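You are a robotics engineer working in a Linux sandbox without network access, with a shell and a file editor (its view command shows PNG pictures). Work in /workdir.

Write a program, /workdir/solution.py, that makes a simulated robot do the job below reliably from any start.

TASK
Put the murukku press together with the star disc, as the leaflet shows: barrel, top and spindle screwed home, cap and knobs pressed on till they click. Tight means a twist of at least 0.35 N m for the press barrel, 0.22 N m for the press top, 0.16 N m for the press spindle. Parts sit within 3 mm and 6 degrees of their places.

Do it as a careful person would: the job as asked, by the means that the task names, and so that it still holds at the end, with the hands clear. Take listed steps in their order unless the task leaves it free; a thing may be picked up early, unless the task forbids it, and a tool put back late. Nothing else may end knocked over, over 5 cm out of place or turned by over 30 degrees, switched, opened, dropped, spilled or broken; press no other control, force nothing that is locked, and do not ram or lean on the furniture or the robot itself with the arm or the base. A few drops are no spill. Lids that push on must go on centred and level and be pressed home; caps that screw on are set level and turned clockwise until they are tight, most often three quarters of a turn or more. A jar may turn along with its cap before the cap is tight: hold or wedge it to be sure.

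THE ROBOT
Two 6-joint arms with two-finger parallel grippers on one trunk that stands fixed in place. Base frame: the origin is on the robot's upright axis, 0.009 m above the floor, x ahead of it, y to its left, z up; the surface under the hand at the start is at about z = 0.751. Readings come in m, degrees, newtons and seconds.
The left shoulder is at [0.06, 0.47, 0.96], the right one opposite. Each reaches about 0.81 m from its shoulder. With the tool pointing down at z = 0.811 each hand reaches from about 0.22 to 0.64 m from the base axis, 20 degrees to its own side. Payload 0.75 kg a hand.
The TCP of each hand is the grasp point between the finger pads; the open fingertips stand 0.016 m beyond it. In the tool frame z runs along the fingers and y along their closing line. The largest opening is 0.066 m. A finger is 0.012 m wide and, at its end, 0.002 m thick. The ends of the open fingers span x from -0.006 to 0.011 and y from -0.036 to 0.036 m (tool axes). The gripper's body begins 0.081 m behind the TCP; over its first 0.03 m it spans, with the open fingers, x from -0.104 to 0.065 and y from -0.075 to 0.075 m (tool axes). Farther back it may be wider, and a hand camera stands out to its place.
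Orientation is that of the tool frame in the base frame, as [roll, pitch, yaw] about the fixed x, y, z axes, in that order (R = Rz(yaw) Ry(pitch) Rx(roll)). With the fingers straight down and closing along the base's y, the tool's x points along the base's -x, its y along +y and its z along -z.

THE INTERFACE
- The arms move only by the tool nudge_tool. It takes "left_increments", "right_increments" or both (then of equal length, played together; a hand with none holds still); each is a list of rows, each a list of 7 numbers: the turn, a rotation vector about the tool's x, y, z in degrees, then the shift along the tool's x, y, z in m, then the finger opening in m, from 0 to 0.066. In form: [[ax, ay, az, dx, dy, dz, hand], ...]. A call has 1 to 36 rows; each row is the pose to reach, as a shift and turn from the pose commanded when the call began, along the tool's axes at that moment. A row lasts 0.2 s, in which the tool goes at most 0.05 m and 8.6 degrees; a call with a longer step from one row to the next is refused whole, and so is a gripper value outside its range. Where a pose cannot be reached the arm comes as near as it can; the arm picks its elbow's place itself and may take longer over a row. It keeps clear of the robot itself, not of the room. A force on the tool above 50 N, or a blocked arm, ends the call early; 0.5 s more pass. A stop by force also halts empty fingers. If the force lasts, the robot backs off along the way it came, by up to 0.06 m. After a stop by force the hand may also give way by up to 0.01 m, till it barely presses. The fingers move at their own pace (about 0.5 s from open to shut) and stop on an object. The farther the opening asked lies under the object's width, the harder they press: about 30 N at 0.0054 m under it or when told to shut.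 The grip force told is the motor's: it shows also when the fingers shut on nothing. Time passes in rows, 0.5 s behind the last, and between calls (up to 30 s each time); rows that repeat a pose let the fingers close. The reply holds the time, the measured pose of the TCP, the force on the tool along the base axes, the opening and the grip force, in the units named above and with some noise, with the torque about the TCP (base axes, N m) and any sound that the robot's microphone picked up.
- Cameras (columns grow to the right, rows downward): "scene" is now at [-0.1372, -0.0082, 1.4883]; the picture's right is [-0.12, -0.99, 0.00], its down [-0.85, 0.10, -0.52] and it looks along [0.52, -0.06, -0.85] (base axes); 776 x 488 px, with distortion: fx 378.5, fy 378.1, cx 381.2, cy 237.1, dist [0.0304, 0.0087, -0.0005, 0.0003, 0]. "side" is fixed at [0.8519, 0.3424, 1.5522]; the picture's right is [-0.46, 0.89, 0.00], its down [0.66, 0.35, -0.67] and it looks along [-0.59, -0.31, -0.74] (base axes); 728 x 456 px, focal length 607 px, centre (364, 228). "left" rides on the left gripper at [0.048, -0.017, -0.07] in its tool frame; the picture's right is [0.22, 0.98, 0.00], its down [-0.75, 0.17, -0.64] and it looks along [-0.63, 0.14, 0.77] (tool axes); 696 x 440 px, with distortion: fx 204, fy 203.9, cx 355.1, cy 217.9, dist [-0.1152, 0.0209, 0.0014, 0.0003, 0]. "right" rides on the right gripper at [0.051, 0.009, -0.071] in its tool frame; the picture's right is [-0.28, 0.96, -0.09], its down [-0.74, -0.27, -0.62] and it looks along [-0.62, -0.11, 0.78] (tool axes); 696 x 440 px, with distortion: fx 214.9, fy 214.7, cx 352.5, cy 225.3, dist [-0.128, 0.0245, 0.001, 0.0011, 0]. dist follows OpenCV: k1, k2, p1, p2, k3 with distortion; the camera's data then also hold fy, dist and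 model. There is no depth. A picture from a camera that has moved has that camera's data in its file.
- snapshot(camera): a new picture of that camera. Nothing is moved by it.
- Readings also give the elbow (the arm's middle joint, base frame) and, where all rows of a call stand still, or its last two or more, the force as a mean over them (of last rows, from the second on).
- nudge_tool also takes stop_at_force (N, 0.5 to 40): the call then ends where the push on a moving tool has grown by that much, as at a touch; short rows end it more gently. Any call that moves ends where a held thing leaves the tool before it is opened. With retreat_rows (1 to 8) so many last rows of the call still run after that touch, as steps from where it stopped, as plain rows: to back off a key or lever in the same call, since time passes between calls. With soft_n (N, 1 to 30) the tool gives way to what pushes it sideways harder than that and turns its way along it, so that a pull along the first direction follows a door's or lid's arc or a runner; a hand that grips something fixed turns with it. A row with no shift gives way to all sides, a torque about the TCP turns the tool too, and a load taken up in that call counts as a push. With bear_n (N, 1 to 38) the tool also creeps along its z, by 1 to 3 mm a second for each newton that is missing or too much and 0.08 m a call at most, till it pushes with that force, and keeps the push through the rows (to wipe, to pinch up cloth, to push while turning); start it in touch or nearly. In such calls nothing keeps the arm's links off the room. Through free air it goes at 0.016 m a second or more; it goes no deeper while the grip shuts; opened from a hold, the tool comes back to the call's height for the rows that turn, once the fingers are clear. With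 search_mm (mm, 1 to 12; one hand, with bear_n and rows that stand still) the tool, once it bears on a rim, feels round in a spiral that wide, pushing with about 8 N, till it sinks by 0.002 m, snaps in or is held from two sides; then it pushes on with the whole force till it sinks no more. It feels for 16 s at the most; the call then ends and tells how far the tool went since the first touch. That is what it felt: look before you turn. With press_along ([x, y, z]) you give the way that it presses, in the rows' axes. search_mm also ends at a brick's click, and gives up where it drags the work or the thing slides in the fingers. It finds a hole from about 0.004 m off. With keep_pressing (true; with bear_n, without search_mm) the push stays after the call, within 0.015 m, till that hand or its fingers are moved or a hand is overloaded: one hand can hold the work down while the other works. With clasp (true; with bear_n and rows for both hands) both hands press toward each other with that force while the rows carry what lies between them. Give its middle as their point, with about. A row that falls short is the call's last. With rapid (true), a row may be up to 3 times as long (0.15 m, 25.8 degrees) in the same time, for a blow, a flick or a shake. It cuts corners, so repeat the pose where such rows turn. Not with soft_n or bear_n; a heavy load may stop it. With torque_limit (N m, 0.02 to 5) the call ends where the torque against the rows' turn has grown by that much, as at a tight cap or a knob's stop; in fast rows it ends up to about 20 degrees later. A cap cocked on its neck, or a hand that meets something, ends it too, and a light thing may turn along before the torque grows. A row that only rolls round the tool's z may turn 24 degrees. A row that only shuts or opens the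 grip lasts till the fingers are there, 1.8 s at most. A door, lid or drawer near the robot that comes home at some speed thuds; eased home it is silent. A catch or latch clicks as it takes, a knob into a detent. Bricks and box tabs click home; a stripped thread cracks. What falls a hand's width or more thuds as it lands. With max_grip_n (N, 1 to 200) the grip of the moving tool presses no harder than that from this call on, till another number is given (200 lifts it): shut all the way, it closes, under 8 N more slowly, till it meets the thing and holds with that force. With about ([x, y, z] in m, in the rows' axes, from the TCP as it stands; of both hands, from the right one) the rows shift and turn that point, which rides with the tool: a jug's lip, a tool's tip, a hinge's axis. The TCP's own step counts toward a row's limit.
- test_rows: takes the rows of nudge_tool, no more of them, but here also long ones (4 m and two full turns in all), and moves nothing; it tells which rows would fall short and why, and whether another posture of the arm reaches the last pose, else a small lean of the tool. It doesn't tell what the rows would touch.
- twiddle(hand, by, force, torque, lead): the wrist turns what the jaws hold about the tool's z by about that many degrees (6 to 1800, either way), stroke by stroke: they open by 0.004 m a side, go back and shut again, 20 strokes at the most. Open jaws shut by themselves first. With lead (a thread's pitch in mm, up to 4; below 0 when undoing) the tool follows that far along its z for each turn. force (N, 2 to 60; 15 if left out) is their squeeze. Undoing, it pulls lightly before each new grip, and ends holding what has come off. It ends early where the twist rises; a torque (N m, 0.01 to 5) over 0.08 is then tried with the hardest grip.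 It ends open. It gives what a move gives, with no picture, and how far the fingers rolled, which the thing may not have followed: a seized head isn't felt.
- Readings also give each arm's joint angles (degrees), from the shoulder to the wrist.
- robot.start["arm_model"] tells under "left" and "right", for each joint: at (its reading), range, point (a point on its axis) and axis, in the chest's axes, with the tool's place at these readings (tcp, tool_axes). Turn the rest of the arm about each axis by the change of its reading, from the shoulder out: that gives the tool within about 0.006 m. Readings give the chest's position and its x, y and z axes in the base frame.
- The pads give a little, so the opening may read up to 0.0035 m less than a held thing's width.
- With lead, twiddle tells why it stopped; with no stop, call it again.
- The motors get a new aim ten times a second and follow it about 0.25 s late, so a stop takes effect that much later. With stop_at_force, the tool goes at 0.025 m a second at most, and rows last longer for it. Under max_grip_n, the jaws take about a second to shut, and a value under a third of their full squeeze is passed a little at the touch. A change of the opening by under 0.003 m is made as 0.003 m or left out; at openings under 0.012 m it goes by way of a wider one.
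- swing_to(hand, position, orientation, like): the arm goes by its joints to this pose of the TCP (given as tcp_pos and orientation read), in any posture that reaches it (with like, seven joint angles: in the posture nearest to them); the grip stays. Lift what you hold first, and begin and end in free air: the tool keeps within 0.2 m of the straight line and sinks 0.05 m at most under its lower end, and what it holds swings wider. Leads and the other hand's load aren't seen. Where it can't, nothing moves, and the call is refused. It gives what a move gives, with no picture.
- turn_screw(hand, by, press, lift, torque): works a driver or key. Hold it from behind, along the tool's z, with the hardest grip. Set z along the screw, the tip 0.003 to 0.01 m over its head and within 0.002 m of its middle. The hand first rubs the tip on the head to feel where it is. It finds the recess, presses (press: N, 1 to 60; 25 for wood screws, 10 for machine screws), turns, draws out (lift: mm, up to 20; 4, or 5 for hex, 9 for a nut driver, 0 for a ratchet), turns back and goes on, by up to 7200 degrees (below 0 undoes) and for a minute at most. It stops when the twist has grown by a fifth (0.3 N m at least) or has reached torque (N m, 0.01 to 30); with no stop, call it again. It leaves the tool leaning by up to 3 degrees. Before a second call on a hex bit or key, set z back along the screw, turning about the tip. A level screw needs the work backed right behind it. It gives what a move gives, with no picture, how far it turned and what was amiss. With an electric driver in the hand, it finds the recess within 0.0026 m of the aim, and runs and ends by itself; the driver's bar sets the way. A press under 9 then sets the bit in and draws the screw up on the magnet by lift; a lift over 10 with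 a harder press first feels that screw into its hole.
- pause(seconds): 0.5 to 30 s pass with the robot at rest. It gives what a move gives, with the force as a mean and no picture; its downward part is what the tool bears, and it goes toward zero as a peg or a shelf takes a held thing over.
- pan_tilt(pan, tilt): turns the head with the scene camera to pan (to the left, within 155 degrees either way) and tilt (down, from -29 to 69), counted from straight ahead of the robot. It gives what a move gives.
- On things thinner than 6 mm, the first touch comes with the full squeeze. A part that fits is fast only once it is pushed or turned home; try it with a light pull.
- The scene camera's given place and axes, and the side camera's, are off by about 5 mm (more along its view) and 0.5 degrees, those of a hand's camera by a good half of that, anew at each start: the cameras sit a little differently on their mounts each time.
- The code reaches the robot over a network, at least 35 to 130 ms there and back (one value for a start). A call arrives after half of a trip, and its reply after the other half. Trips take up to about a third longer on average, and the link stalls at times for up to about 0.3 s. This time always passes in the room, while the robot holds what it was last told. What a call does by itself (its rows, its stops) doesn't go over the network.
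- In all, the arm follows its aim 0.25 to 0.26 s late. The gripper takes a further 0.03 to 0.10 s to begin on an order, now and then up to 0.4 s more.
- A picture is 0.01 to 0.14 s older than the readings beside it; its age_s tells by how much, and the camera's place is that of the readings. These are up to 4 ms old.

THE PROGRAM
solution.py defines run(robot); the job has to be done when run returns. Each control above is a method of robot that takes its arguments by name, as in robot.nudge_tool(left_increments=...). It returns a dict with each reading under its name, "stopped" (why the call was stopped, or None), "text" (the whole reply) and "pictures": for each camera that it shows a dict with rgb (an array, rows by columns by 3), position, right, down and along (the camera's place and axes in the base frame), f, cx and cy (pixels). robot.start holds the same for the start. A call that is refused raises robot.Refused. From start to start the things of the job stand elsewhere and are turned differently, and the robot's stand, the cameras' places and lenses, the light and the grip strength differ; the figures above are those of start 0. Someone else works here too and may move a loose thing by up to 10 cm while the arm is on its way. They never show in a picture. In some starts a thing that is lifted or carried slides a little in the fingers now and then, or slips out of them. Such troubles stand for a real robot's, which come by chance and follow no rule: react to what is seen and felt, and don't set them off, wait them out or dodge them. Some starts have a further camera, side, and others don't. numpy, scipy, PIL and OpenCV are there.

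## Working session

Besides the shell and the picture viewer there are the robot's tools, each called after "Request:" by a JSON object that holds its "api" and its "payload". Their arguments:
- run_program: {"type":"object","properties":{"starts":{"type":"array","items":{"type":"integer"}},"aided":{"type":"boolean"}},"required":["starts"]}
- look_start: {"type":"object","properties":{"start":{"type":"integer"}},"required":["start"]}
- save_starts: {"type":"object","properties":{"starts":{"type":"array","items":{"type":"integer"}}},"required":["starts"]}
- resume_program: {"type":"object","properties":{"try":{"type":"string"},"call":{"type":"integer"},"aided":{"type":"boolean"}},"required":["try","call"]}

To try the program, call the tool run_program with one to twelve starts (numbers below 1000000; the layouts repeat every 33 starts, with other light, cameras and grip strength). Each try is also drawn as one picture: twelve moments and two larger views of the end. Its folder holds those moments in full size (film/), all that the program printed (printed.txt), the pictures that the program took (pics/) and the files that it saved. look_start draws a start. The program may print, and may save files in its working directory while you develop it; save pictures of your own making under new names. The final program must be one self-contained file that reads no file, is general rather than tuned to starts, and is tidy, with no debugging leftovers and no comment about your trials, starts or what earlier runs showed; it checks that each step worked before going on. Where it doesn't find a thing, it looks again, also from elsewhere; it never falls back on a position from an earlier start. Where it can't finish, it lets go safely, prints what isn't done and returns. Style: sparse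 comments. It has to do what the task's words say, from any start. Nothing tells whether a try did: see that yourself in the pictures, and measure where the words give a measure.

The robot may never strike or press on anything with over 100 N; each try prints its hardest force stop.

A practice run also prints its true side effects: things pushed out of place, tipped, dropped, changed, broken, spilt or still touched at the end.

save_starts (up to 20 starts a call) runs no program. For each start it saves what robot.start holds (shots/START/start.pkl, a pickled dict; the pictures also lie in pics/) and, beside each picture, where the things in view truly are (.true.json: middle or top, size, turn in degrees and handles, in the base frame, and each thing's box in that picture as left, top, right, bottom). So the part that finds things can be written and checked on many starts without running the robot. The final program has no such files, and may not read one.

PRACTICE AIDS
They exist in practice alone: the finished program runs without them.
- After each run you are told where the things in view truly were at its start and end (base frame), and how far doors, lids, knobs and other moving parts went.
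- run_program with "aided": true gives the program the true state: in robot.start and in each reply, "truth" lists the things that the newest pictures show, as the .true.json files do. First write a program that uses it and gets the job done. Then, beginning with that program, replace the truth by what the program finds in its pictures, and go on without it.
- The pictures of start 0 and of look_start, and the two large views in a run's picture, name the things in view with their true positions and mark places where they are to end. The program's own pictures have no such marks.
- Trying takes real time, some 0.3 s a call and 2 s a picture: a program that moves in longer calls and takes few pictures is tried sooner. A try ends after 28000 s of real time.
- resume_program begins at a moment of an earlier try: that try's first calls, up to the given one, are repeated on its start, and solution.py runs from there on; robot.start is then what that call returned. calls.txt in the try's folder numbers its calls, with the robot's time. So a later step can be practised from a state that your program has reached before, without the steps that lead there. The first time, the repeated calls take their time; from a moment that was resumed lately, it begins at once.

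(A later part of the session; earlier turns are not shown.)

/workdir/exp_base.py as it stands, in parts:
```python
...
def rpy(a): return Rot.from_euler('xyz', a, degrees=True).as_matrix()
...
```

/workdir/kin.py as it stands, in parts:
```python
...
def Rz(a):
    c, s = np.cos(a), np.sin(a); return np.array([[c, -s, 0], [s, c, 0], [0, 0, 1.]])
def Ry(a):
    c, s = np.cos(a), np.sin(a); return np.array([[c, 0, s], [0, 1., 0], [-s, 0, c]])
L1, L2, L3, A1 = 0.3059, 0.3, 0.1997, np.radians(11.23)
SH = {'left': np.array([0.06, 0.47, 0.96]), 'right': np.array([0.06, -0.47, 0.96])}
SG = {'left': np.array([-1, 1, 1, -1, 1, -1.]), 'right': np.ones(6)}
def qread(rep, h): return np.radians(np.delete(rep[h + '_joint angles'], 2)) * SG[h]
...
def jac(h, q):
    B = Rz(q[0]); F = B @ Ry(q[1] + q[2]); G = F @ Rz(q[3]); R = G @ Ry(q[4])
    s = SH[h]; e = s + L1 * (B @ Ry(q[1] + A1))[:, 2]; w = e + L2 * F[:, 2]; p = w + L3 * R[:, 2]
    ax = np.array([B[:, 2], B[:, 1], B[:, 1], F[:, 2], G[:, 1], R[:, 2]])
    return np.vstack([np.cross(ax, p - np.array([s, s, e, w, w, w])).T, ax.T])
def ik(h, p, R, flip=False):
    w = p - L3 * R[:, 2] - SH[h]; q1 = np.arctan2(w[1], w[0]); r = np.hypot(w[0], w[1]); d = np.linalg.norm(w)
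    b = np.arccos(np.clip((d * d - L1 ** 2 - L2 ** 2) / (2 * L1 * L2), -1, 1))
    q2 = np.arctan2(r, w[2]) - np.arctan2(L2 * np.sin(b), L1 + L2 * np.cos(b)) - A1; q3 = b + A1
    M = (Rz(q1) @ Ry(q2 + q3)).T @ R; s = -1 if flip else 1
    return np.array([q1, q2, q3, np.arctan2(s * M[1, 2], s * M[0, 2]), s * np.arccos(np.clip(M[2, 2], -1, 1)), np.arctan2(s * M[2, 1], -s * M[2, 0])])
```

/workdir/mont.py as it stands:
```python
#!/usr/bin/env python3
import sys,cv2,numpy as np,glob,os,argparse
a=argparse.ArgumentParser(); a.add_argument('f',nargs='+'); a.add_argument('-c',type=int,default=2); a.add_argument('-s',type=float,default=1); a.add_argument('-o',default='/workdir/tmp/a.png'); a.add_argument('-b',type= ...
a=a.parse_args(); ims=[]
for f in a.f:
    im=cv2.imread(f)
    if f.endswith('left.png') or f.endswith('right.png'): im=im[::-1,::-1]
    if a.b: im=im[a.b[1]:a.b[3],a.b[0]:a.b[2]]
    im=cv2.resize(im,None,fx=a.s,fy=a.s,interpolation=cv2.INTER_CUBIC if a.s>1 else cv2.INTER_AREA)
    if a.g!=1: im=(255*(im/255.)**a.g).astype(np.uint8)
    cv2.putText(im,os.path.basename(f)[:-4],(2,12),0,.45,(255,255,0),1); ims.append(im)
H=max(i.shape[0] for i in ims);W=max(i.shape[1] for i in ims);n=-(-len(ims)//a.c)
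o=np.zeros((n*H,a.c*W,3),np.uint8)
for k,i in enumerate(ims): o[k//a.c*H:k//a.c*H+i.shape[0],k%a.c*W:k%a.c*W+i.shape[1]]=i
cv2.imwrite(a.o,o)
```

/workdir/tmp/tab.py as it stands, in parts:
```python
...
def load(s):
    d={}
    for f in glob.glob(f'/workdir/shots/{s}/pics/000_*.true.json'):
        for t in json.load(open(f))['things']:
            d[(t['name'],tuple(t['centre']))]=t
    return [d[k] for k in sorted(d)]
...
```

Request:
{"api": "run_program", "payload": {"starts": [0,1,2], "aided": true}}

```text
start 0: the program ran to its end; ended at 225 s after 208 calls; force stops 0; side effects: none; picture: runs/005_start0/film.png
truly, at the start (base frame, m): press stand middle [0.413, -0.03, 0.79], turned -84.0 degrees; star disc middle [0.329, 0.19, 0.77], turned -84.0 degrees; press piston middle [0.388, 0.383, 0.788], turned 20.0 degrees; cross handle middle [0.467, -0.204, 0.772], turned 30.0 degrees; press barrel middle [0.428, 0.273, 0.797], turned -17.0 degrees; press top middle [0.448, 0.1, 0.776], turned -23.0 degrees; press spindle middle [0.308, -0.074, 0.761], turned 145.0 degrees; spindle cap middle [0.331, -0.365, 0.757], turned 45.0 degrees; wooden knob middle [0.489, -0.323, 0.771], turned -129.0 degrees; wooden knob middle [0.428, -0.299, 0.771], turned 114.0 degrees; spindle board middle [0.417, -0.233, 0.77], turned -94.0 degrees; ribbon disc middle [0.332, 0.107, 0.77], turned -92.0 degrees; disc board middle [0.387, 0.187, 0.76], turned -92.0 degrees; pinhole disc middle [0.336, 0.27, 0.77], turned -92.0 degrees; murukku leaflet middle [0.6, 0.104, 0.884], turned -90.0 degrees
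truly, at the end (base frame, m): press stand middle [0.413, -0.03, 0.79], turned -84.0 degrees; star disc middle [0.329, 0.19, 0.77], turned -84.0 degrees; press piston middle [0.388, 0.383, 0.788], turned 20.0 degrees; cross handle middle [0.467, -0.204, 0.772], turned 30.0 degrees; press barrel middle [0.428, 0.273, 0.797], turned -17.0 degrees; press top middle [0.448, 0.1, 0.776], turned -23.0 degrees; press spindle middle [0.308, -0.074, 0.761], turned 145.0 degrees; spindle cap middle [0.331, -0.365, 0.757], turned 45.0 degrees; wooden knob middle [0.489, -0.323, 0.771], turned -129.0 degrees; wooden knob middle [0.428, -0.299, 0.771], turned 114.0 degrees; press lever middle [0.455, 0.697, 0.819], turned to -0.0 degrees (shut 0.0, open 140.0); press plate middle [0.429, 0.674, 0.785], turned to -0.0 degrees (shut 0.0, open 112.0); puri press middle [0.427, 0.674, 0.785], turned -51.0 degrees; pinhole disc middle [0.336, 0.27, 0.77], turned -92.0 degrees; bottle cap middle [0.564, -0.515, 0.769], turned -14.0 degrees; spindle board middle [0.417, -0.233, 0.77], turned -94.0 degrees
truly, parts that move: press plate turns from 0 (shut) to 112 (open) degrees: -0 at the start, -0 to -0 on the way, -0 at the end; press lever turns from 0 (shut) to 140 (open) degrees: -0 at the start, -0 to -0 on the way, -0 at the end
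[]
[]
[]

start 1: the program ran to its end; ended at 244 s after 208 calls; force stops 0; side effects: none; picture: runs/005_start1/film.png
truly, at the start (base frame, m): press stand middle [0.407, 0.057, 0.798], turned -95.0 degrees; star disc middle [0.377, 0.277, 0.775], turned 88.0 degrees; press piston middle [0.467, 0.285, 0.803], turned -93.0 degrees; cross handle middle [0.42, -0.091, 0.779], turned 39.0 degrees; press barrel middle [0.47, 0.382, 0.789], turned -16.0 degrees; press top middle [0.471, 0.199, 0.782], turned 104.0 degrees; press spindle middle [0.377, -0.28, 0.774], turned -163.0 degrees; spindle cap middle [0.461, -0.318, 0.764], turned 63.0 degrees; wooden knob middle [0.474, -0.25, 0.778], turned 82.0 degrees; wooden knob middle [0.347, -0.046, 0.778], turned 152.0 degrees; ribbon disc middle [0.368, 0.203, 0.774], turned -95.0 degrees; disc board middle [0.423, 0.273, 0.765], turned -95.0 degrees; pinhole disc middle [0.382, 0.351, 0.775], turned -95.0 degrees; spindle board middle [0.415, -0.163, 0.777], turned -99.0 degrees; murukku leaflet middle [0.624, 0.166, 0.89], turned -92.0 degrees
truly, at the end (base frame, m): press stand middle [0.407, 0.057, 0.798], turned -95.0 degrees; star disc middle [0.377, 0.277, 0.775], turned 88.0 degrees; press piston middle [0.467, 0.285, 0.803], turned -93.0 degrees; cross handle middle [0.42, -0.091, 0.779], turned 39.0 degrees; press barrel middle [0.47, 0.382, 0.789], turned -16.0 degrees; press top middle [0.471, 0.199, 0.782], turned 104.0 degrees; press spindle middle [0.377, -0.28, 0.774], turned -163.0 degrees; spindle cap middle [0.461, -0.318, 0.764], turned 63.0 degrees; wooden knob middle [0.474, -0.25, 0.778], turned 82.0 degrees; wooden knob middle [0.347, -0.046, 0.778],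 turned 152.0 degrees; pinhole disc middle [0.382, 0.351, 0.775], turned -95.0 degrees; press lever middle [0.496, 0.713, 0.825], turned to -0.0 degrees (shut 0.0, open 140.0); disc board middle [0.423, 0.273, 0.765], turned -95.0 degrees; bottle cap middle [0.562, -0.451, 0.776], turned -56.0 degrees; press plate middle [0.473, 0.739, 0.791], turned to -0.0 degrees (shut 0.0, open 112.0); ribbon disc middle [0.368, 0.203, 0.774], turned -95.0 degrees
truly, parts that move: press lever turns from 0 (shut) to 140 (open) degrees: -0 at the start, -0 to -0 on the way, -0 at the end; press plate turns from 0 (shut) to 112 (open) degrees: -0 at the start, -0 to -0 on the way, -0 at the end
[]
[]
[]

start 2: the program ran to its end; ended at 234 s after 208 calls; force stops 0; side effects: none; picture: runs/005_start2/film.png
truly, at the start (base frame, m): press stand middle [0.43, 0.033, 0.804], turned -79.0 degrees; star disc middle [0.346, 0.22, 0.786], turned -72.0 degrees; press piston middle [0.436, 0.278, 0.811], turned 55.0 degrees; cross handle middle [0.559, -0.28, 0.786], turned -8.0 degrees; press barrel middle [0.373, 0.413, 0.793], turned 32.0 degrees; press top middle [0.445, 0.168, 0.791], turned -19.0 degrees; press spindle middle [0.437, -0.359, 0.776], turned 157.0 degrees; spindle cap middle [0.344, -0.042, 0.772], turned 151.0 degrees; wooden knob middle [0.33, 0.07, 0.778], turned 172.0 degrees; wooden knob middle [0.561, -0.172, 0.786], turned -122.0 degrees; pinhole disc middle [0.334, 0.288, 0.786], turned -80.0 degrees; disc board middle [0.393, 0.225, 0.776], turned -80.0 degrees; ribbon disc middle [0.359, 0.145, 0.786], turned -80.0 degrees; murukku leaflet middle [0.607, 0.163, 0.899], turned -81.0 degrees; spindle board middle [0.483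, -0.198, 0.785], turned -92.0 degrees
truly, at the end (base frame, m): press stand middle [0.43, 0.033, 0.804], turned -79.0 degrees; star disc middle [0.346, 0.22, 0.786], turned -72.0 degrees; press piston middle [0.436, 0.278, 0.811], turned 55.0 degrees; cross handle middle [0.559, -0.28, 0.786], turned -8.0 degrees; press barrel middle [0.373, 0.413, 0.793], turned 32.0 degrees; press top middle [0.445, 0.168, 0.791], turned -19.0 degrees; press spindle middle [0.437, -0.359, 0.776], turned 157.0 degrees; spindle cap middle [0.344, -0.042, 0.772], turned 151.0 degrees; wooden knob middle [0.33, 0.07, 0.778], turned 172.0 degrees; wooden knob middle [0.561, -0.172, 0.786], turned -122.0 degrees; press lever middle [0.396, 0.69, 0.834], turned to -0.0 degrees (shut 0.0, open 140.0); press plate middle [0.361, 0.685, 0.8], turned to -0.0 degrees (shut 0.0, open 112.0); puri press middle [0.36, 0.686, 0.8], turned -83.0 degrees; pinhole disc middle [0.334, 0.288, 0.786], turned -80.0 degrees; disc board middle [0.393, 0.225, 0.776], turned -80.0 degrees
truly, parts that move: press lever turns from 0 (shut) to 140 (open) degrees: -0 at the start, -0 to -0 on the way, -0 at the end; press plate turns from 0 (shut) to 112 (open) degrees: -0 at the start, -0 to -0 on the way, -0 at the end
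[]
[]
[]
```

```bash
cd /workdir; ./mont.py runs/005_start1/p0[0-6][258]_*.png -c 4 -s 0.5
```

```text
(no output)
```

View /workdir/tmp/a.png

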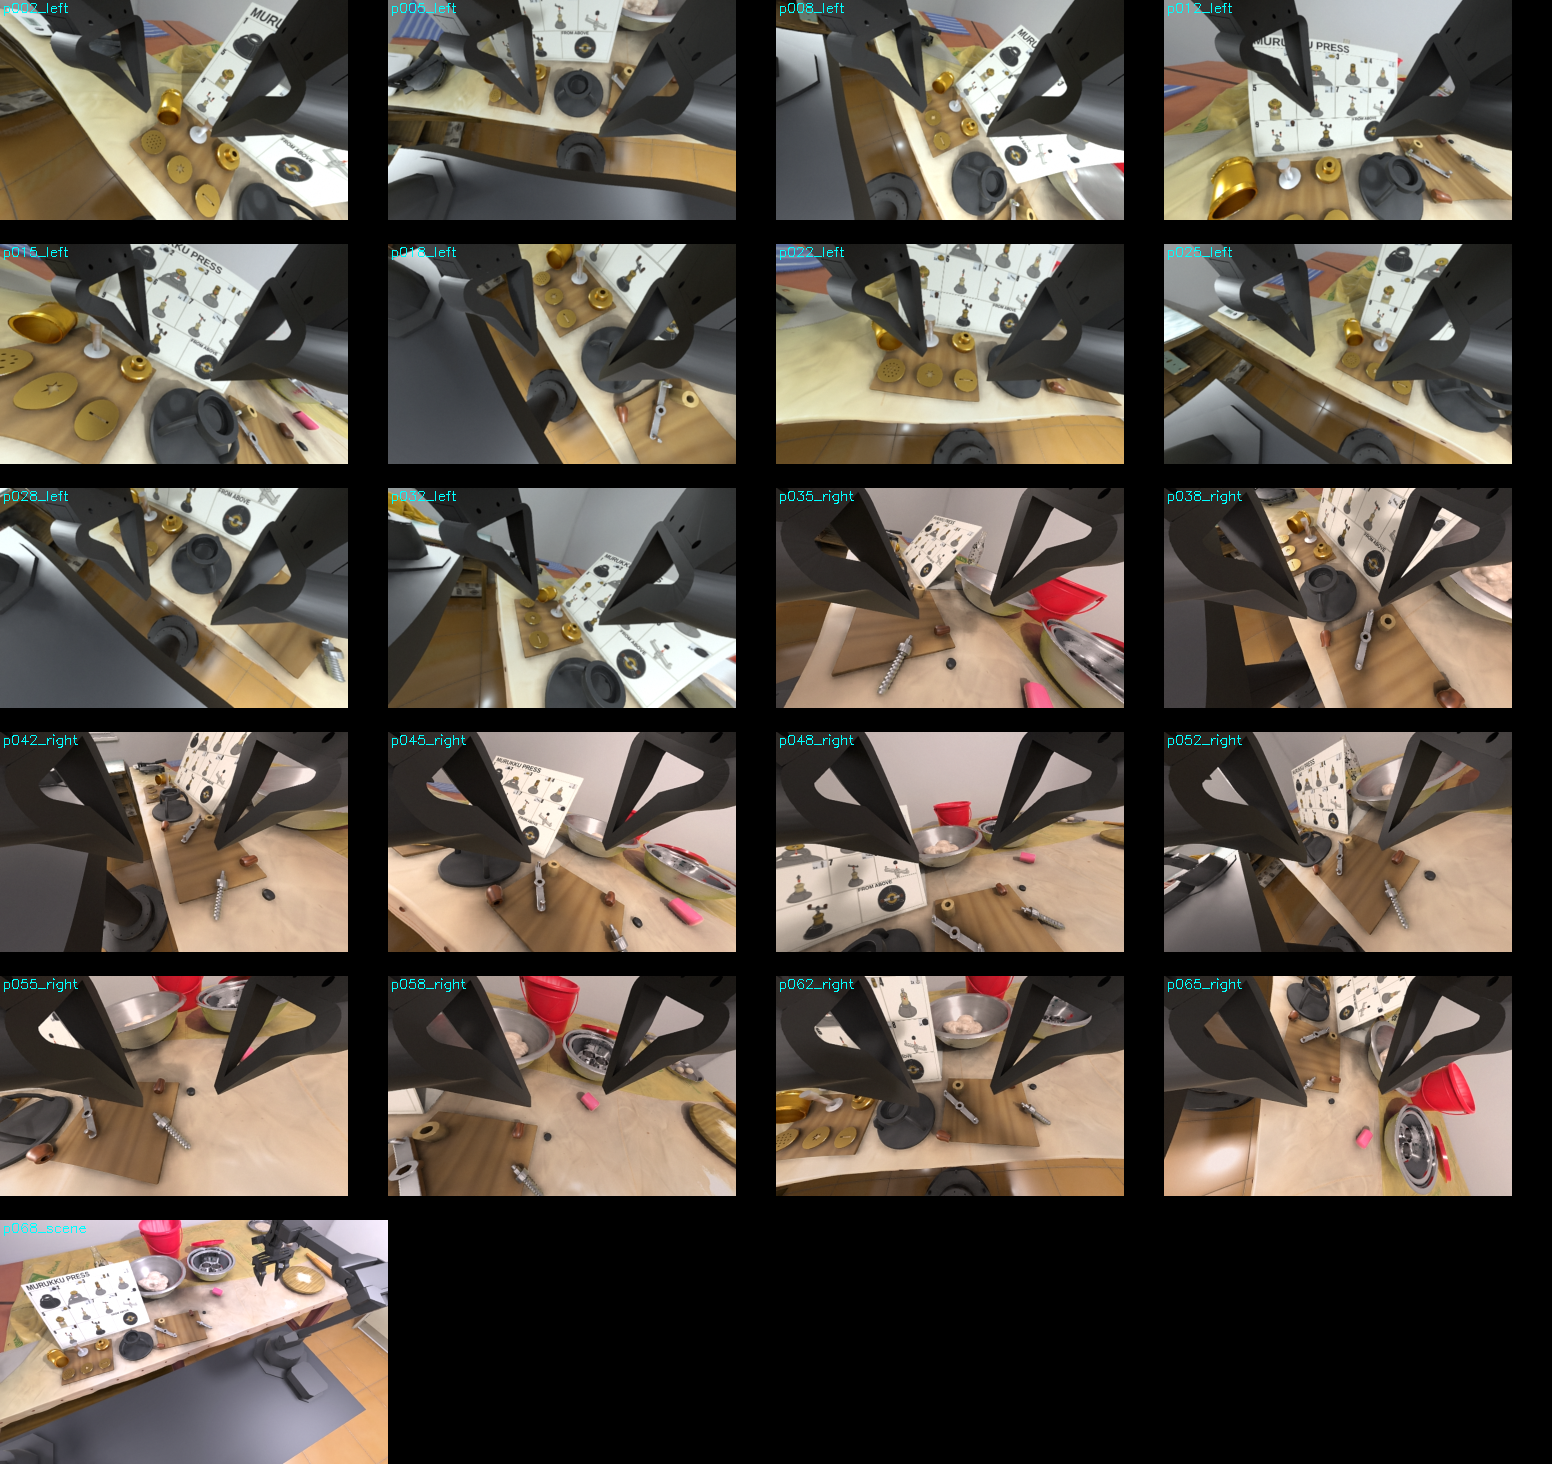

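```bash
cd /workdir; cat > off.py <<'E'
import sys; sys.path.insert(0,'/workdir')
from kin import *; from exp_base import *; import plot, os
from tmp.tab import load as truth_of
import scipy.sparse as sp
np.set_printoptions(precision=2,suppress=True,linewidth=200)
class Cam:
    def __init__(s,d,dir):
        s.d=d; s.im=cv2.imread(f'{dir}/{d["file"]}'); s.p=np.array(d['position']); s.R=Rot.from_matrix(np.array([d['right'],d['down'],d['along']]).T).as_matrix()
        s.K=np.array([[d['f'],0,d['cx']-.5*OFF],[0,d.get('fy',d['f']),d['cy']-.5*OFF],[0,0,1]]); s.dist=np.array(d.get('dist',np.zeros(5)),float); s.h=d['cam']; s.p0,s.R0=s.p,s.R
    def proj(s,X):
        c=(X-s.p)@s.R; z=np.maximum(c[...,2],1e-3); x=c[...,0]/z; y=c[...,1]/z; r=x*x+y*y; k1,k2,p1,p2,k3=s.dist; g=1+k1*r+k2*r*r
        u=np.stack([s.K[0,0]*(x*g+2*p1*x*y+p2*(r+2*x*x))+s.K[0,2], s.K[1,1]*(y*g+p1*(r+2*y*y)+2*p2*x*y)+s.K[1,2]],-1)
        u[(c[...,2]<.005)|(r>7)]=-1e3; return u
    def norm(s,u):
        return cv2.undistortPointsIter(np.array(u,float).reshape(-1,1,2),s.K,s.dist,None,None,(3,50,1e-7)).reshape(-1,2)
OFF=0
def loadcams(dir): return [Cam(d,dir) for d in pickle.load(open(dir+'/pics.pkl','rb'))]
def skew(v):
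    z=np.zeros(v.shape[:-1]); return np.stack([np.stack([z,-v[...,2],v[...,1]],-1),np.stack([v[...,2],z,-v[...,0]],-1),np.stack([-v[...,1],v[...,0],z],-1)],-2)
E
cat > sfm.py <<'E'
from off import *
dir=sys.argv[1]; st=int(dir.split('start')[1]); C=loadcams(dir); T={t['name']:t for t in truth_of(st)}
lf=T['murukku leaflet']; zt=lf['foot_top_z'][0]; Y=Rz(np.radians(lf['yaw']+90))
planes=[(np.r_[lf['centre'][:2],zt+.265]+Y@[0,.24,0]-.03*(Y@[-.342,0,-.94]),Y@[0,-1,0],Y@[-.342,0,-.94],.001,480,340),
        (np.array([.75,.55,zt+.008]),np.array([0,-1.,0]),np.array([-1.,0,0]),.0012,900,450)]
masks={}
for h in('left','right'):
    g=np.array([c.im.max(2) for c in C if c.h==h]); m=(np.percentile(g,70,axis=0)>95).astype(np.uint8)
    m=cv2.erode(m,np.ones((9,9))); n,l=cv2.connectedComponents(m); masks[h]=(l==l[60,350]).astype(np.uint8)*255
sift=cv2.SIFT_create(contrastThreshold=.02); obs=[]; P=[]; kind=[]
for ip,(o,a,b,res,W,H) in enumerate(planes):
    g=np.mgrid[:H,:W]; X=o+res*(g[1][...,None]*a+g[0][...,None]*b); F=[]
    for c in C:
        u=c.proj(X).astype(np.float32); im=cv2.remap(cv2.cvtColor(c.im,cv2.COLOR_BGR2GRAY),u,None,cv2.INTER_CUBIC)
        m=cv2.erode(cv2.remap(masks.get(c.h,np.full(c.im.shape[:2],255,np.uint8)),u,None,0),np.ones((9,9)))
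        k,d=sift.detectAndCompute(im,m); pt=np.array([x.pt for x in k]).reshape(-1,2)-.25; keep=np.array([x.size<14 for x in k],bool)
        F.append((pt[keep],d[keep] if len(k) else None))
    off=np.cumsum([0]+[len(f[0]) for f in F]); E=[]
    for i in range(len(C)):
        for j in range(i):
            (p,d),(q,e)=F[i],F[j]
            if len(p)<8 or len(q)<8: continue
            D=(d*d).sum(1)[:,None]+(e*e).sum(1)-2*d@e.T; D[np.linalg.norm(p[:,None]-q,axis=2)>.06/res]=4e5
            s=np.partition(D,1,axis=1); k=D.argmin(1); ok=np.where((s[:,0]<.55*s[:,1])&(D.argmin(0)[k]==np.arange(len(p)))&(s[:,0]<6e4))[0]
            if len(ok)<8: continue
            Hm,inl=cv2.findHomography(p[ok],q[k[ok]],cv2.RANSAC,1.5 if ip==0 else 2.5)
            if Hm is None or inl.sum()<8: continue
            ok=ok[inl.ravel()>0]; E+=list(zip(off[i]+ok,off[j]+k[ok]))
    E=np.array(E); n,lab=sp.csgraph.connected_components(sp.coo_matrix((np.ones(len(E)),E.T),shape=(off[-1],)*2),directed=False)
    pts=np.vstack([f[0] for f in F]); ci=np.repeat(np.arange(len(C)),np.diff(off)); X=o+res*(pts[:,:1]*a+pts[:,1:]*b)
    for l in np.where(np.bincount(lab)>=3)[0]:
        m=np.where(lab==l)[0]
        for i in m: v=(X[i]-C[ci[i]].p)@C[ci[i]].R; obs.append((ci[i],len(P),*(v/np.linalg.norm(v))))
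        P.append(X[m].mean(0)); kind.append(ip)
obs=np.array(obs); ci=obs[:,0].astype(int); pi=obs[:,1].astype(int); V=obs[:,2:]; P=np.array(P); P0=P.copy(); kind=np.array(kind)
print(len(obs),np.bincount(kind))
cp=np.array([c.p for c in C]); cR=np.array([c.R for c in C]); n=len(C); cp0,cR0=cp.copy(),cR.copy()
sig=np.array([[.005]*3+[.008]*3 if c.h in('scene','side') else [.02]*3+[.2]*3 for c in C]).ravel()
for it in range(30):
    d=P[pi]-cp[ci]; L=np.linalg.norm(d,axis=1); d/=L[:,None]; w=np.einsum('nij,nj->ni',cR[ci],V); r=d-w
    sc=max(.002,.05*.7**it); wt=1/np.sqrt(1+(r**2).sum(1)/sc**2)/.002
    A=(np.eye(3)-d[:,:,None]*d[:,None])/L[:,None,None]; Jb=np.concatenate([-A,skew(w),A],2)*wt[:,None,None]
    cols=np.concatenate([ci[:,None]*6+np.arange(6),6*n+pi[:,None]*3+np.arange(3)],1)
    J=sp.csr_matrix((Jb.ravel(),(np.repeat(np.arange(3*len(r)),9),np.repeat(cols,3,0).ravel())),shape=(3*len(r),6*n+P.size))
    pr=np.r_[1/sig**2,np.full(P.size,1/.3**2)]; x0=np.r_[np.c_[cp-cp0,Rot.from_matrix(cR@cR0.transpose(0,2,1)).as_rotvec()].ravel(),(P-P0).ravel()]
    Hs=(J.T@J+sp.diags(pr)).tocsr(); g=-(J.T@(r*wt[:,None]).ravel())-pr*x0
    Hp=Hs[6*n:,6*n:].tobsr((3,3)); Hp.data=np.linalg.inv(Hp.data); B=Hs[:6*n,6*n:]; S=(Hs[:6*n,:6*n]-B@Hp@B.T).toarray()
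    dc=np.linalg.solve(S,g[:6*n]-B@(Hp@g[6*n:])); P+=(Hp@(g[6*n:]-B.T@dc)).reshape(-1,3); dc=dc.reshape(-1,6); cp+=dc[:,:3]; cR=Rot.from_rotvec(dc[:,3:]).as_matrix()@cR
e=np.linalg.norm(r,axis=1); print('median px',np.median(e)*210)
cnt=np.bincount(ci[e<.004],minlength=n); sd=np.array([np.sqrt(np.diag(np.linalg.inv(S[6*i:6*i+6,6*i:6*i+6]))) for i in range(n)])
pickle.dump(dict(cp=cp,cR=cR,cnt=cnt,sd=sd,P=P,kind=kind,obs=obs,e=e,S=S),open(dir+'/sfm.pkl','wb'))
good=np.bincount(pi[e<.004],minlength=len(P))>=6; Q=P[(kind==0)&good]
for _ in range(5):
    m=Q.mean(0); nn=np.linalg.svd(Q-m,full_matrices=False)[2][2]; dd=(Q-m)@nn; Q=Q[abs(dd)<2.5*dd.std()]
print('leaflet',dd.std()*1e3,np.degrees(np.arcsin(nn[2])),np.degrees(np.arctan(nn[1]/nn[0])),lf['yaw']+90,(planes[0][0]-m)@nn*1e3)
if len(sys.argv)>2:
  for i,c in enumerate(C):
    if cnt[i]>30: print(i,c.h,cnt[i],(cp[i]-c.p)*1e3,Rot.from_matrix(cR[i]@c.R.T).as_rotvec(degrees=True),(sd[i,:3].max()*1e3).round(1),np.degrees(qread(c.d['rep'],c.h)).round() if c.h in SG else '')
E
time python3 sfm.py runs/005_start0 v; python3 sfm.py runs/005_start1; python3 sfm.py runs/005_start2
```

```text
36001 [2157 1587]
median px 0.19139751982482128
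leaflet 0.4370186163431324 -30.031899081856476 0.4533614829245532 0.0 -53.31481291691793
0 scene 1177 [-2.06  2.79 -0.63] [0.28 0.36 0.27] 1.4 
2 left 259 [ 3.78  1.77 -5.34] [ 1.75 -1.95 -0.42] 0.5 [-22.  -6. 125.  -6.  46. -31.]
3 left 773 [ 3.22 -8.13 -3.59] [ 0.41 -3.36  0.58] 0.2 [-50.  30.  65.  15.  82.  -2.]
4 left 721 [ 3.19 -1.81 -7.49] [ 2.32 -1.66 -0.15] 0.3 [-24.  -2. 121. -29.  55.  20.]
5 left 538 [ -0.37  -5.69 -11.49] [ 1.57 -3.25  1.62] 0.5 [-52.  43.  41. -16. 114. -41.]
6 left 480 [ 3.06 -6.79 -6.67] [ 0.45 -3.57  0.01] 0.6 [-57.  20.  86.   7.  92.  -7.]
7 left 388 [  1.63   0.8  -10.86] [ 2.81 -1.91  0.31] 0.5 [-24.  -6. 115. -24.  74. -23.]
8 left 598 [ 1.44 -0.26 -3.21] [ 0.47 -2.42  0.05] 0.4 [-46.  -9. 116.   2.  52. -79.]
9 left 638 [ 3.84 -5.42 -0.45] [ 1.27 -2.2  -0.06] 0.3 [-24.  -6. 116.  -1.  42.  37.]
10 left 386 [ 1.66 -6.85 -6.93] [ 0.91 -2.6   0.94] 0.4 [-48.  35.  60. -12.  72. -12.]
11 left 428 [ 3.73 -2.69 -3.6 ] [ 0.18 -3.18 -0.26] 0.5 [-55.   8. 105.  12.  72. -68.]
12 left 620 [ 4.05 -5.48 -2.24] [ 1.03 -2.57  0.2 ] 0.2 [-36.   7.  99.   2.  53.   1.]
13 left 738 [ 4.5  -3.36 -4.16] [ 1.96 -2.35  0.38] 0.3 [-26.  -2. 109.  -8.  63.  19.]
14 left 570 [ 1.67 -5.38 -6.56] [ 0.33 -2.68  0.45] 0.3 [-58.  24.  81.  -8.  66. -46.]
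15 left 473 [ 1.64 -5.8  -3.4 ] [ 0.2  -1.95 -0.89] 0.3 [-43.  12. 112.  -2.  25. -30.]
16 left 461 [ 3.9  -3.79 -0.72] [ 0.02 -2.52 -0.93] 0.4 [-44.  -2. 121.  27.  46. -62.]
17 left 488 [ 0.1  -1.67 -9.  ] [ 1.52 -1.98  0.27] 0.2 [-37.  26.  81. -20.  57. -60.]
18 left 313 [ -1.31  -1.25 -10.96] [ 1.76 -2.18  0.13] 0.5 [-45.  20.  94. -26.  68. -68.]
19 left 760 [ 5.57 -2.42 -1.72] [ 1.46 -2.76  0.25] 0.5 [-30. -21. 126.   6.  62.  10.]
20 left 662 [ 3.5  -6.97 -2.25] [-0.71 -3.48 -0.9 ] 0.3 [-61.  26.  90.  31.  78. -63.]
21 left 669 [-1.75 -4.31 -1.91] [-0.4  -2.05 -1.1 ] 0.2 [ -49.   15.  105.   25.   32. -101.]
22 left 575 [ 4.35 -3.1  -6.7 ] [ 1.53 -2.37 -0.41] 0.2 [-33.   4. 118.  -9.  52.  -0.]
23 left 825 [ 1.35 -3.96 -5.94] [ 0.04 -3.69  1.14] 0.3 [-64.  42.  44.   8. 109. -58.]
24 left 643 [ 4.45 -7.06 -0.68] [ 0.6  -2.68 -0.34] 0.2 [-37.   4. 107.  15.  48.   5.]
25 left 256 [ 4.86  1.12 -5.93] [ 2.02 -2.72  0.15] 0.6 [-30. -12. 122.   0.  72. -31.]
26 left 725 [ -1.02  -2.78 -10.16] [ 1.33 -2.13  0.59] 0.5 [-52.  20.  83. -30.  68. -60.]
27 left 668 [-0.53 -5.85 -0.15] [-1.13 -2.12 -1.23] 0.4 [ -63.    5.  119.   35.   43. -101.]
28 left 476 [ -1.18  -3.17 -10.92] [ 1.29 -2.75  0.7 ] 0.5 [-55.  35.  66. -21.  84. -65.]
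29 left 339 [ 4.69 -5.41  1.13] [ 0.   -3.39 -1.11] 0.3 [-45.  14.  98.  45.  70. -63.]
30 left 772 [-0.4  -5.48 -1.82] [-0.92 -2.23 -0.86] 0.3 [-64.  12. 108.  21.  43. -88.]
31 left 641 [ 1.2  -2.83 -6.55] [ 2.05 -0.92 -0.67] 0.3 [-25.   0. 130. -60.  36.  51.]
32 left 773 [-1.37 -5.42  2.4 ] [-1.4  -2.86 -0.8 ] 0.3 [ -69.   16.   97.   38.   70. -119.]
33 left 604 [-0.98 -5.23  1.3 ] [-1.26 -3.04 -0.56] 0.4 [ -69.   20.   91.   32.   75. -116.]
34 right 160 [ 1.69  1.02 -0.93] [ 0.67  0.28 -2.79] 0.6 [ 43.  13. 106. -29.  42.  56.]
35 right 134 [-0.6  -1.79 -1.98] [ 1.34  1.78 -2.11] 0.7 [ 22. -12. 135.   5.  21. -53.]
36 right 453 [ 1.92 -0.08  2.46] [-0.67  0.2  -3.07] 0.3 [50. 10. 94. -4. 76. 20.]
37 right 184 [2.26 2.85 1.21] [-0.85 -0.16 -3.26] 0.8 [ 43.  38.  43.  -6. 102.  45.]
38 right 215 [ 2.61 -0.64  3.28] [-1.3   0.72 -3.11] 0.4 [ 48.  42.  47.   8.  94. -20.]
39 right 413 [ 2.54  2.91 -0.04] [ 1.41 -0.25 -2.8 ] 0.5 [ 79.  32.  84. -51.  57. 132.]
40 right 102 [4.47 1.64 2.76] [-1.56 -0.47 -2.77] 0.7 [ 48.  22.  76.  -1. 103.  39.]
41 right 621 [2.18 1.01 2.21] [-0.75  0.12 -3.15] 0.2 [60. 27. 70. -3. 82. 39.]
42 right 232 [ 1.22 -3.7   0.23] [-0.29  1.83 -2.54] 0.5 [ 31.  -6. 124.  16.  53. -55.]
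43 right 392 [ 0.24 -1.85 -1.13] [ 0.56  1.2  -2.65] 0.3 [ 57.  -4. 123. -19.  30.  30.]
44 right 502 [2.2  0.14 2.8 ] [-0.85 -0.24 -3.09] 0.4 [57. 19. 85. -5. 83. 18.]
45 right 435 [ 1.01 -1.25 -1.02] [ 0.91  0.04 -2.84] 0.3 [ 64.   4. 114. -36.  47.  46.]
46 right 178 [ 1.96 -3.65 -0.01] [-0.16  1.75 -2.55] 0.5 [ 36.   4. 111.  12.  51. -55.]
47 right 292 [2.39 2.97 1.4 ] [-0.83 -0.51 -3.27] 0.4 [ 54.  47.  31.  -9. 109.  53.]
48 right 617 [ 2.22  2.   -0.02] [ 0.78 -0.11 -3.04] 0.4 [ 64.  13.  90. -31.  64.  81.]
49 right 355 [ 0.04 -2.27 -0.52] [-0.16  2.18 -2.18] 0.4 [ 58.   6. 100.  16.  38.   8.]
50 right 584 [ 1.32 -0.8   1.99] [-0.11  0.24 -3.12] 0.2 [ 50.  22.  80. -11.  72.  -2.]
51 right 137 [2.92 2.79 1.12] [-0.67 -0.84 -3.11] 0.5 [ 60.  25.  75. -14.  89.  69.]
52 right 246 [ 0.17 -1.7   0.56] [-0.18  2.55 -2.1 ] 0.4 [ 17.  -2. 116.  35.  62. -45.]
53 right 464 [ 0.48 -1.29 -0.68] [ 0.35  0.91 -2.81] 0.3 [ 61.   5. 116. -18.  34.  44.]
54 right 234 [-0.03 -2.57  0.4 ] [ 0.26  1.18 -2.8 ] 0.7 [ 34. -15. 136.  -4.  41. -28.]
55 right 41 [-0.96  1.25  1.32] [ 0.06  1.55 -2.71] 1.2 [ 19.  -1. 125.  17.  44.  -3.]
56 right 97 [ 3.43 -1.4   5.73] [-2.18  1.31 -2.5 ] 0.7 [ 18.  12. 105.  13.  90. -47.]
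57 right 90 [3.52 0.64 3.36] [-1.49  0.9  -2.82] 0.7 [29. 19. 77. 10. 95.  9.]
58 right 71 [-1.47  1.96  2.41] [-0.43  0.12 -3.51] 2.2 [27.  8. 92. -9. 76. 20.]
59 right 425 [3.05 2.29 2.27] [-1.72 -0.78 -2.88] 0.5 [ 61.  50.  35.   6. 113.  45.]
60 right 166 [ 1.77 -4.    1.39] [-1.15  2.54 -1.95] 0.6 [ 32.   4. 106.  37.  70. -55.]
61 right 390 [ 1.24 -1.95 -0.82] [ 0.73  0.61 -2.78] 0.3 [ 67.   9. 108. -30.  40.  41.]
62 right 412 [2.22 0.92 2.09] [-0.84  0.95 -3.  ] 0.3 [51. 18. 80.  6. 72. 43.]
63 right 483 [ 1.83 -0.06  1.94] [-0.77  0.65 -3.01] 0.2 [54. 12. 94.  2. 67. 34.]
64 right 315 [-0.25 -1.67  0.07] [ 0.15  2.37 -2.1 ] 0.3 [ 29.  -2. 123.  32.  42. -40.]
65 right 254 [ 1.9  -2.75  2.11] [ 0.69 -0.23 -2.92] 0.6 [ 45. -15. 121. -32.  68. -35.]
66 scene 1086 [-2.43  2.67 -1.97] [0.22 0.34 0.31] 1.4 
67 scene 1208 [-1.61  1.46 -1.95] [0.06 0.48 0.34] 1.5 
68 scene 1356 [-2.14  3.81 -1.18] [0.33 0.18 0.27] 1.4 
21470 [1291 1007]
median px 0.1735137836930664
leaflet 0.3029103300467577 30.136211654476483 -1.726191204739842 -2.0 49.22846591770396
28705 [1707 1213]
median px 0.19565757802216086
leaflet 0.35651637095524474 -30.278259372167796 8.980117984709805 9.0 -59.19698771934158
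real	1m10.027s
user	2m5.555s
sys	0m1.806s
```

```bash
cd /workdir; cat > tmp/fit.py <<'E'
import sys; sys.path.insert(0,'/workdir')
from off import *
def grav(h,q):
    B = Rz(q[0]); F = B @ Ry(q[1] + q[2]); G = F @ Rz(q[3]); R = G @ Ry(q[4]) @ Rz(q[5])
    s = SH[h]; e = s + L1 * (B @ Ry(q[1] + A1))[:, 2]; w = e + L2 * F[:, 2]
    ax = np.array([B[:, 2], B[:, 1], B[:, 1], F[:, 2], G[:, 1], R[:, 2]]); o=[s,s,e,w,w,w]
    ms=[(.8,s+.7*(e-s),1),(.75,e+.55*(w-e),2),(.7,w+.09*R[:,2]-.01*R[:,0],5)]
    return np.array([sum(np.cross(p-o[j],[0,0,-9.81*m])@ax[j] for m,p,k in ms if j<=k) for j in range(6)])
def cols(c):
    h=c.h; rep=c.d['rep']; p,R=np.array(rep[h+'_tcp_pos']),rpy(rep[h+'_orientation']); q=ik(h,p,R); J=jac(h,q); J[:3]+=np.cross(J[3:].T,c.p-p).T; g=grav(h,q); Z=np.zeros((3,3))
    return dict(off=J,sag=(J*g)[:,1:5],lash=(J*np.tanh(g/.05))[:,3:5],mt=np.vstack([R,Z]),mr=np.vstack([Z,R])[:,:2],bt=np.vstack([np.eye(3),Z]),dirn=J*c.dq,
                sin=J*np.sin(q),cos=J*np.cos(q),ln=np.array([np.r_[(Rz(q[0])@Ry(a))[:,2],0,0,0] for a in(q[1]+A1,q[1]+q[2])]).T),q,J,g
ps=[]
for st in range(3):
    dir=f'runs/005_start{st}'; C=loadcams(dir); S=pickle.load(open(dir+'/sfm.pkl','rb'))
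    for i,c in enumerate(C):
        if c.h in SG: c.dq=np.sign(qread(c.d['rep'],c.h)-qread(C[i-1].d['rep'],c.h))
    I=[i for i,c in enumerate(C) if c.h in SG and S['cnt'][i]>80]; CC={i:cols(C[i]) for i in I}
    for use in eval(sys.argv[1]):
        A=[];y=[];W=[]
        for i in I:
            c=C[i]; M=np.hstack([CC[i][0][k] for k in use]); G=np.block([[np.eye(3),-skew(c.p-[.4,0,.8]),(c.p-[.4,0,.8])[:,None]],[np.zeros((3,3)),np.eye(3),np.zeros((3,1))]])
            A.append(np.hstack([M*(c.h=='left'),M*(c.h=='right'),G[:,3*('bt' in use):]])); y.append(np.r_[S['cp'][i]-c.p,Rot.from_matrix(S['cR'][i]@c.R.T).as_rotvec()]); W.append(1/(S['sd'][i]+np.r_[[2e-4]*3,[5e-4]*3]))
        A=np.vstack(A);y=np.hstack(y);W=np.hstack(W); x=np.linalg.lstsq(A*W[:,None],y*W,rcond=1e-5)[0]; r=(y-A@x).reshape(-1,6)
        print(st,use,r.std(0)*np.r_[[1e3]*3,[57.3]*3])
    k=0
    for h in SG:
        o=''
        for u in use: n=CC[I[0]][0][u].shape[1]; o+=f' {u}{x[k:k+n]*(1e3 if u in("mt","bt","ln") else 57.3)}'; k+=n
        print('   ',h,o)
    print('    gauge',x[k:]*1e3)
E
python3 tmp/fit.py "[('off',),('off','mt','mr'),('off','mt','mr','bt'),('off','mt','mr','bt','sag','lash'),('off','mt','mr','bt','sag','dirn'),('off','mt','mr','bt','sag','ln'),('off','mt','mr','bt','sag','sin','cos'),('off','mt','mr','sag'),('off','mt','mr','bt','sag')]"
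```

```text
0 ('off',) [1.2  1.9  1.41 0.1  0.19 0.11]
0 ('off', 'mt', 'mr') [0.49 0.48 0.53 0.05 0.09 0.05]
0 ('off', 'mt', 'mr', 'bt') [0.33 0.29 0.43 0.05 0.08 0.04]
0 ('off', 'mt', 'mr', 'bt', 'sag', 'lash') [0.32 0.29 0.41 0.05 0.07 0.04]
0 ('off', 'mt', 'mr', 'bt', 'sag', 'dirn') [0.31 0.28 0.41 0.05 0.07 0.04]
0 ('off', 'mt', 'mr', 'bt', 'sag', 'ln') [0.31 0.27 0.41 0.05 0.07 0.04]
0 ('off', 'mt', 'mr', 'bt', 'sag', 'sin', 'cos') [0.32 0.27 0.39 0.05 0.07 0.04]
0 ('off', 'mt', 'mr', 'sag') [0.47 0.46 0.48 0.06 0.09 0.04]
0 ('off', 'mt', 'mr', 'bt', 'sag') [0.32 0.29 0.41 0.05 0.07 0.04]
    left  off[-0.66 -0.09 -0.74  3.16 -1.   -1.88] mt[-4.69  2.47  0.81] mr[-0.2   0.05] bt[-7.24 -3.36 -7.74] sag[ 0.01  0.01  0.13 -0.  ]
    right  off[ 0.19 -0.21  0.32 -0.5   1.    3.29] mt[ 2.85 -0.71 -3.85] mr[-0.05 -0.31] bt[ 6.32  2.15 -4.59] sag[ 0.   -0.05 -0.15 -0.14]
    gauge [-0.38  5.85 -1.26  4.16]
1 ('off',) [1.36 1.8  1.39 0.08 0.14 0.08]
1 ('off', 'mt', 'mr') [0.33 0.46 0.45 0.05 0.07 0.05]
1 ('off', 'mt', 'mr', 'bt') [0.3  0.44 0.39 0.05 0.07 0.05]
1 ('off', 'mt', 'mr', 'bt', 'sag', 'lash') [0.3  0.43 0.38 0.05 0.07 0.05]
1 ('off', 'mt', 'mr', 'bt', 'sag', 'dirn') [0.29 0.42 0.38 0.04 0.07 0.05]
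1 ('off', 'mt', 'mr', 'bt', 'sag', 'ln') [0.27 0.43 0.37 0.05 0.07 0.05]
1 ('off', 'mt', 'mr', 'bt', 'sag', 'sin', 'cos') [0.3  0.43 0.37 0.04 0.07 0.04]
1 ('off', 'mt', 'mr', 'sag') [0.33 0.45 0.43 0.05 0.08 0.05]
1 ('off', 'mt', 'mr', 'bt', 'sag') [0.29 0.43 0.38 0.05 0.07 0.05]
    left  off[ 0.36 -0.02 -0.43 -2.71  1.38 -0.79] mt[ 3.9   1.12 -4.87] mr[-0.29  0.05] bt[ 4.13  4.68 -1.2 ] sag[ 0.01  0.02 -0.06 -0.22]
    right  off[ 0.33  0.15 -0.49 -2.78  4.61  2.46] mt[-3.53  0.84 -1.13] mr[-0.11 -0.26] bt[ 4.43  3.97 -5.86] sag[-0.01 -0.04 -0.12 -0.09]
    gauge [-2.02  5.86  9.24 -0.88]
2 ('off',) [1.85 2.1  1.49 0.07 0.13 0.09]
2 ('off', 'mt', 'mr') [0.4  0.47 0.49 0.04 0.08 0.05]
2 ('off', 'mt', 'mr', 'bt') [0.32 0.33 0.37 0.04 0.07 0.05]
2 ('off', 'mt', 'mr', 'bt', 'sag', 'lash') [0.32 0.33 0.35 0.04 0.07 0.04]
2 ('off', 'mt', 'mr', 'bt', 'sag', 'dirn') [0.32 0.33 0.36 0.03 0.07 0.04]
2 ('off', 'mt', 'mr', 'bt', 'sag', 'ln') [0.32 0.31 0.33 0.04 0.07 0.04]
2 ('off', 'mt', 'mr', 'bt', 'sag', 'sin', 'cos') [0.31 0.33 0.35 0.03 0.06 0.04]
2 ('off', 'mt', 'mr', 'sag') [0.4  0.47 0.47 0.04 0.08 0.05]
2 ('off', 'mt', 'mr', 'bt', 'sag') [0.32 0.33 0.36 0.04 0.07 0.04]
    left  off[-0.25 -0.19 -0.25  0.52 -1.31  0.41] mt[ 1.04  0.7  -7.87] mr[ 0.06 -0.01] bt[-0.9   0.73 -7.19] sag[ 0.01  0.02 -0.15 -0.14]
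    right  off[ 0.65 -0.28 -0.28 -3.05 -0.84  1.36] mt[ 4.56  2.76 -4.02] mr[ 0.22 -0.05] bt[-3.29  5.18 -7.09] sag[ 0.01  0.03  0.1  -0.07]
    gauge [ 4.98 10.36  3.96  1.31]
```

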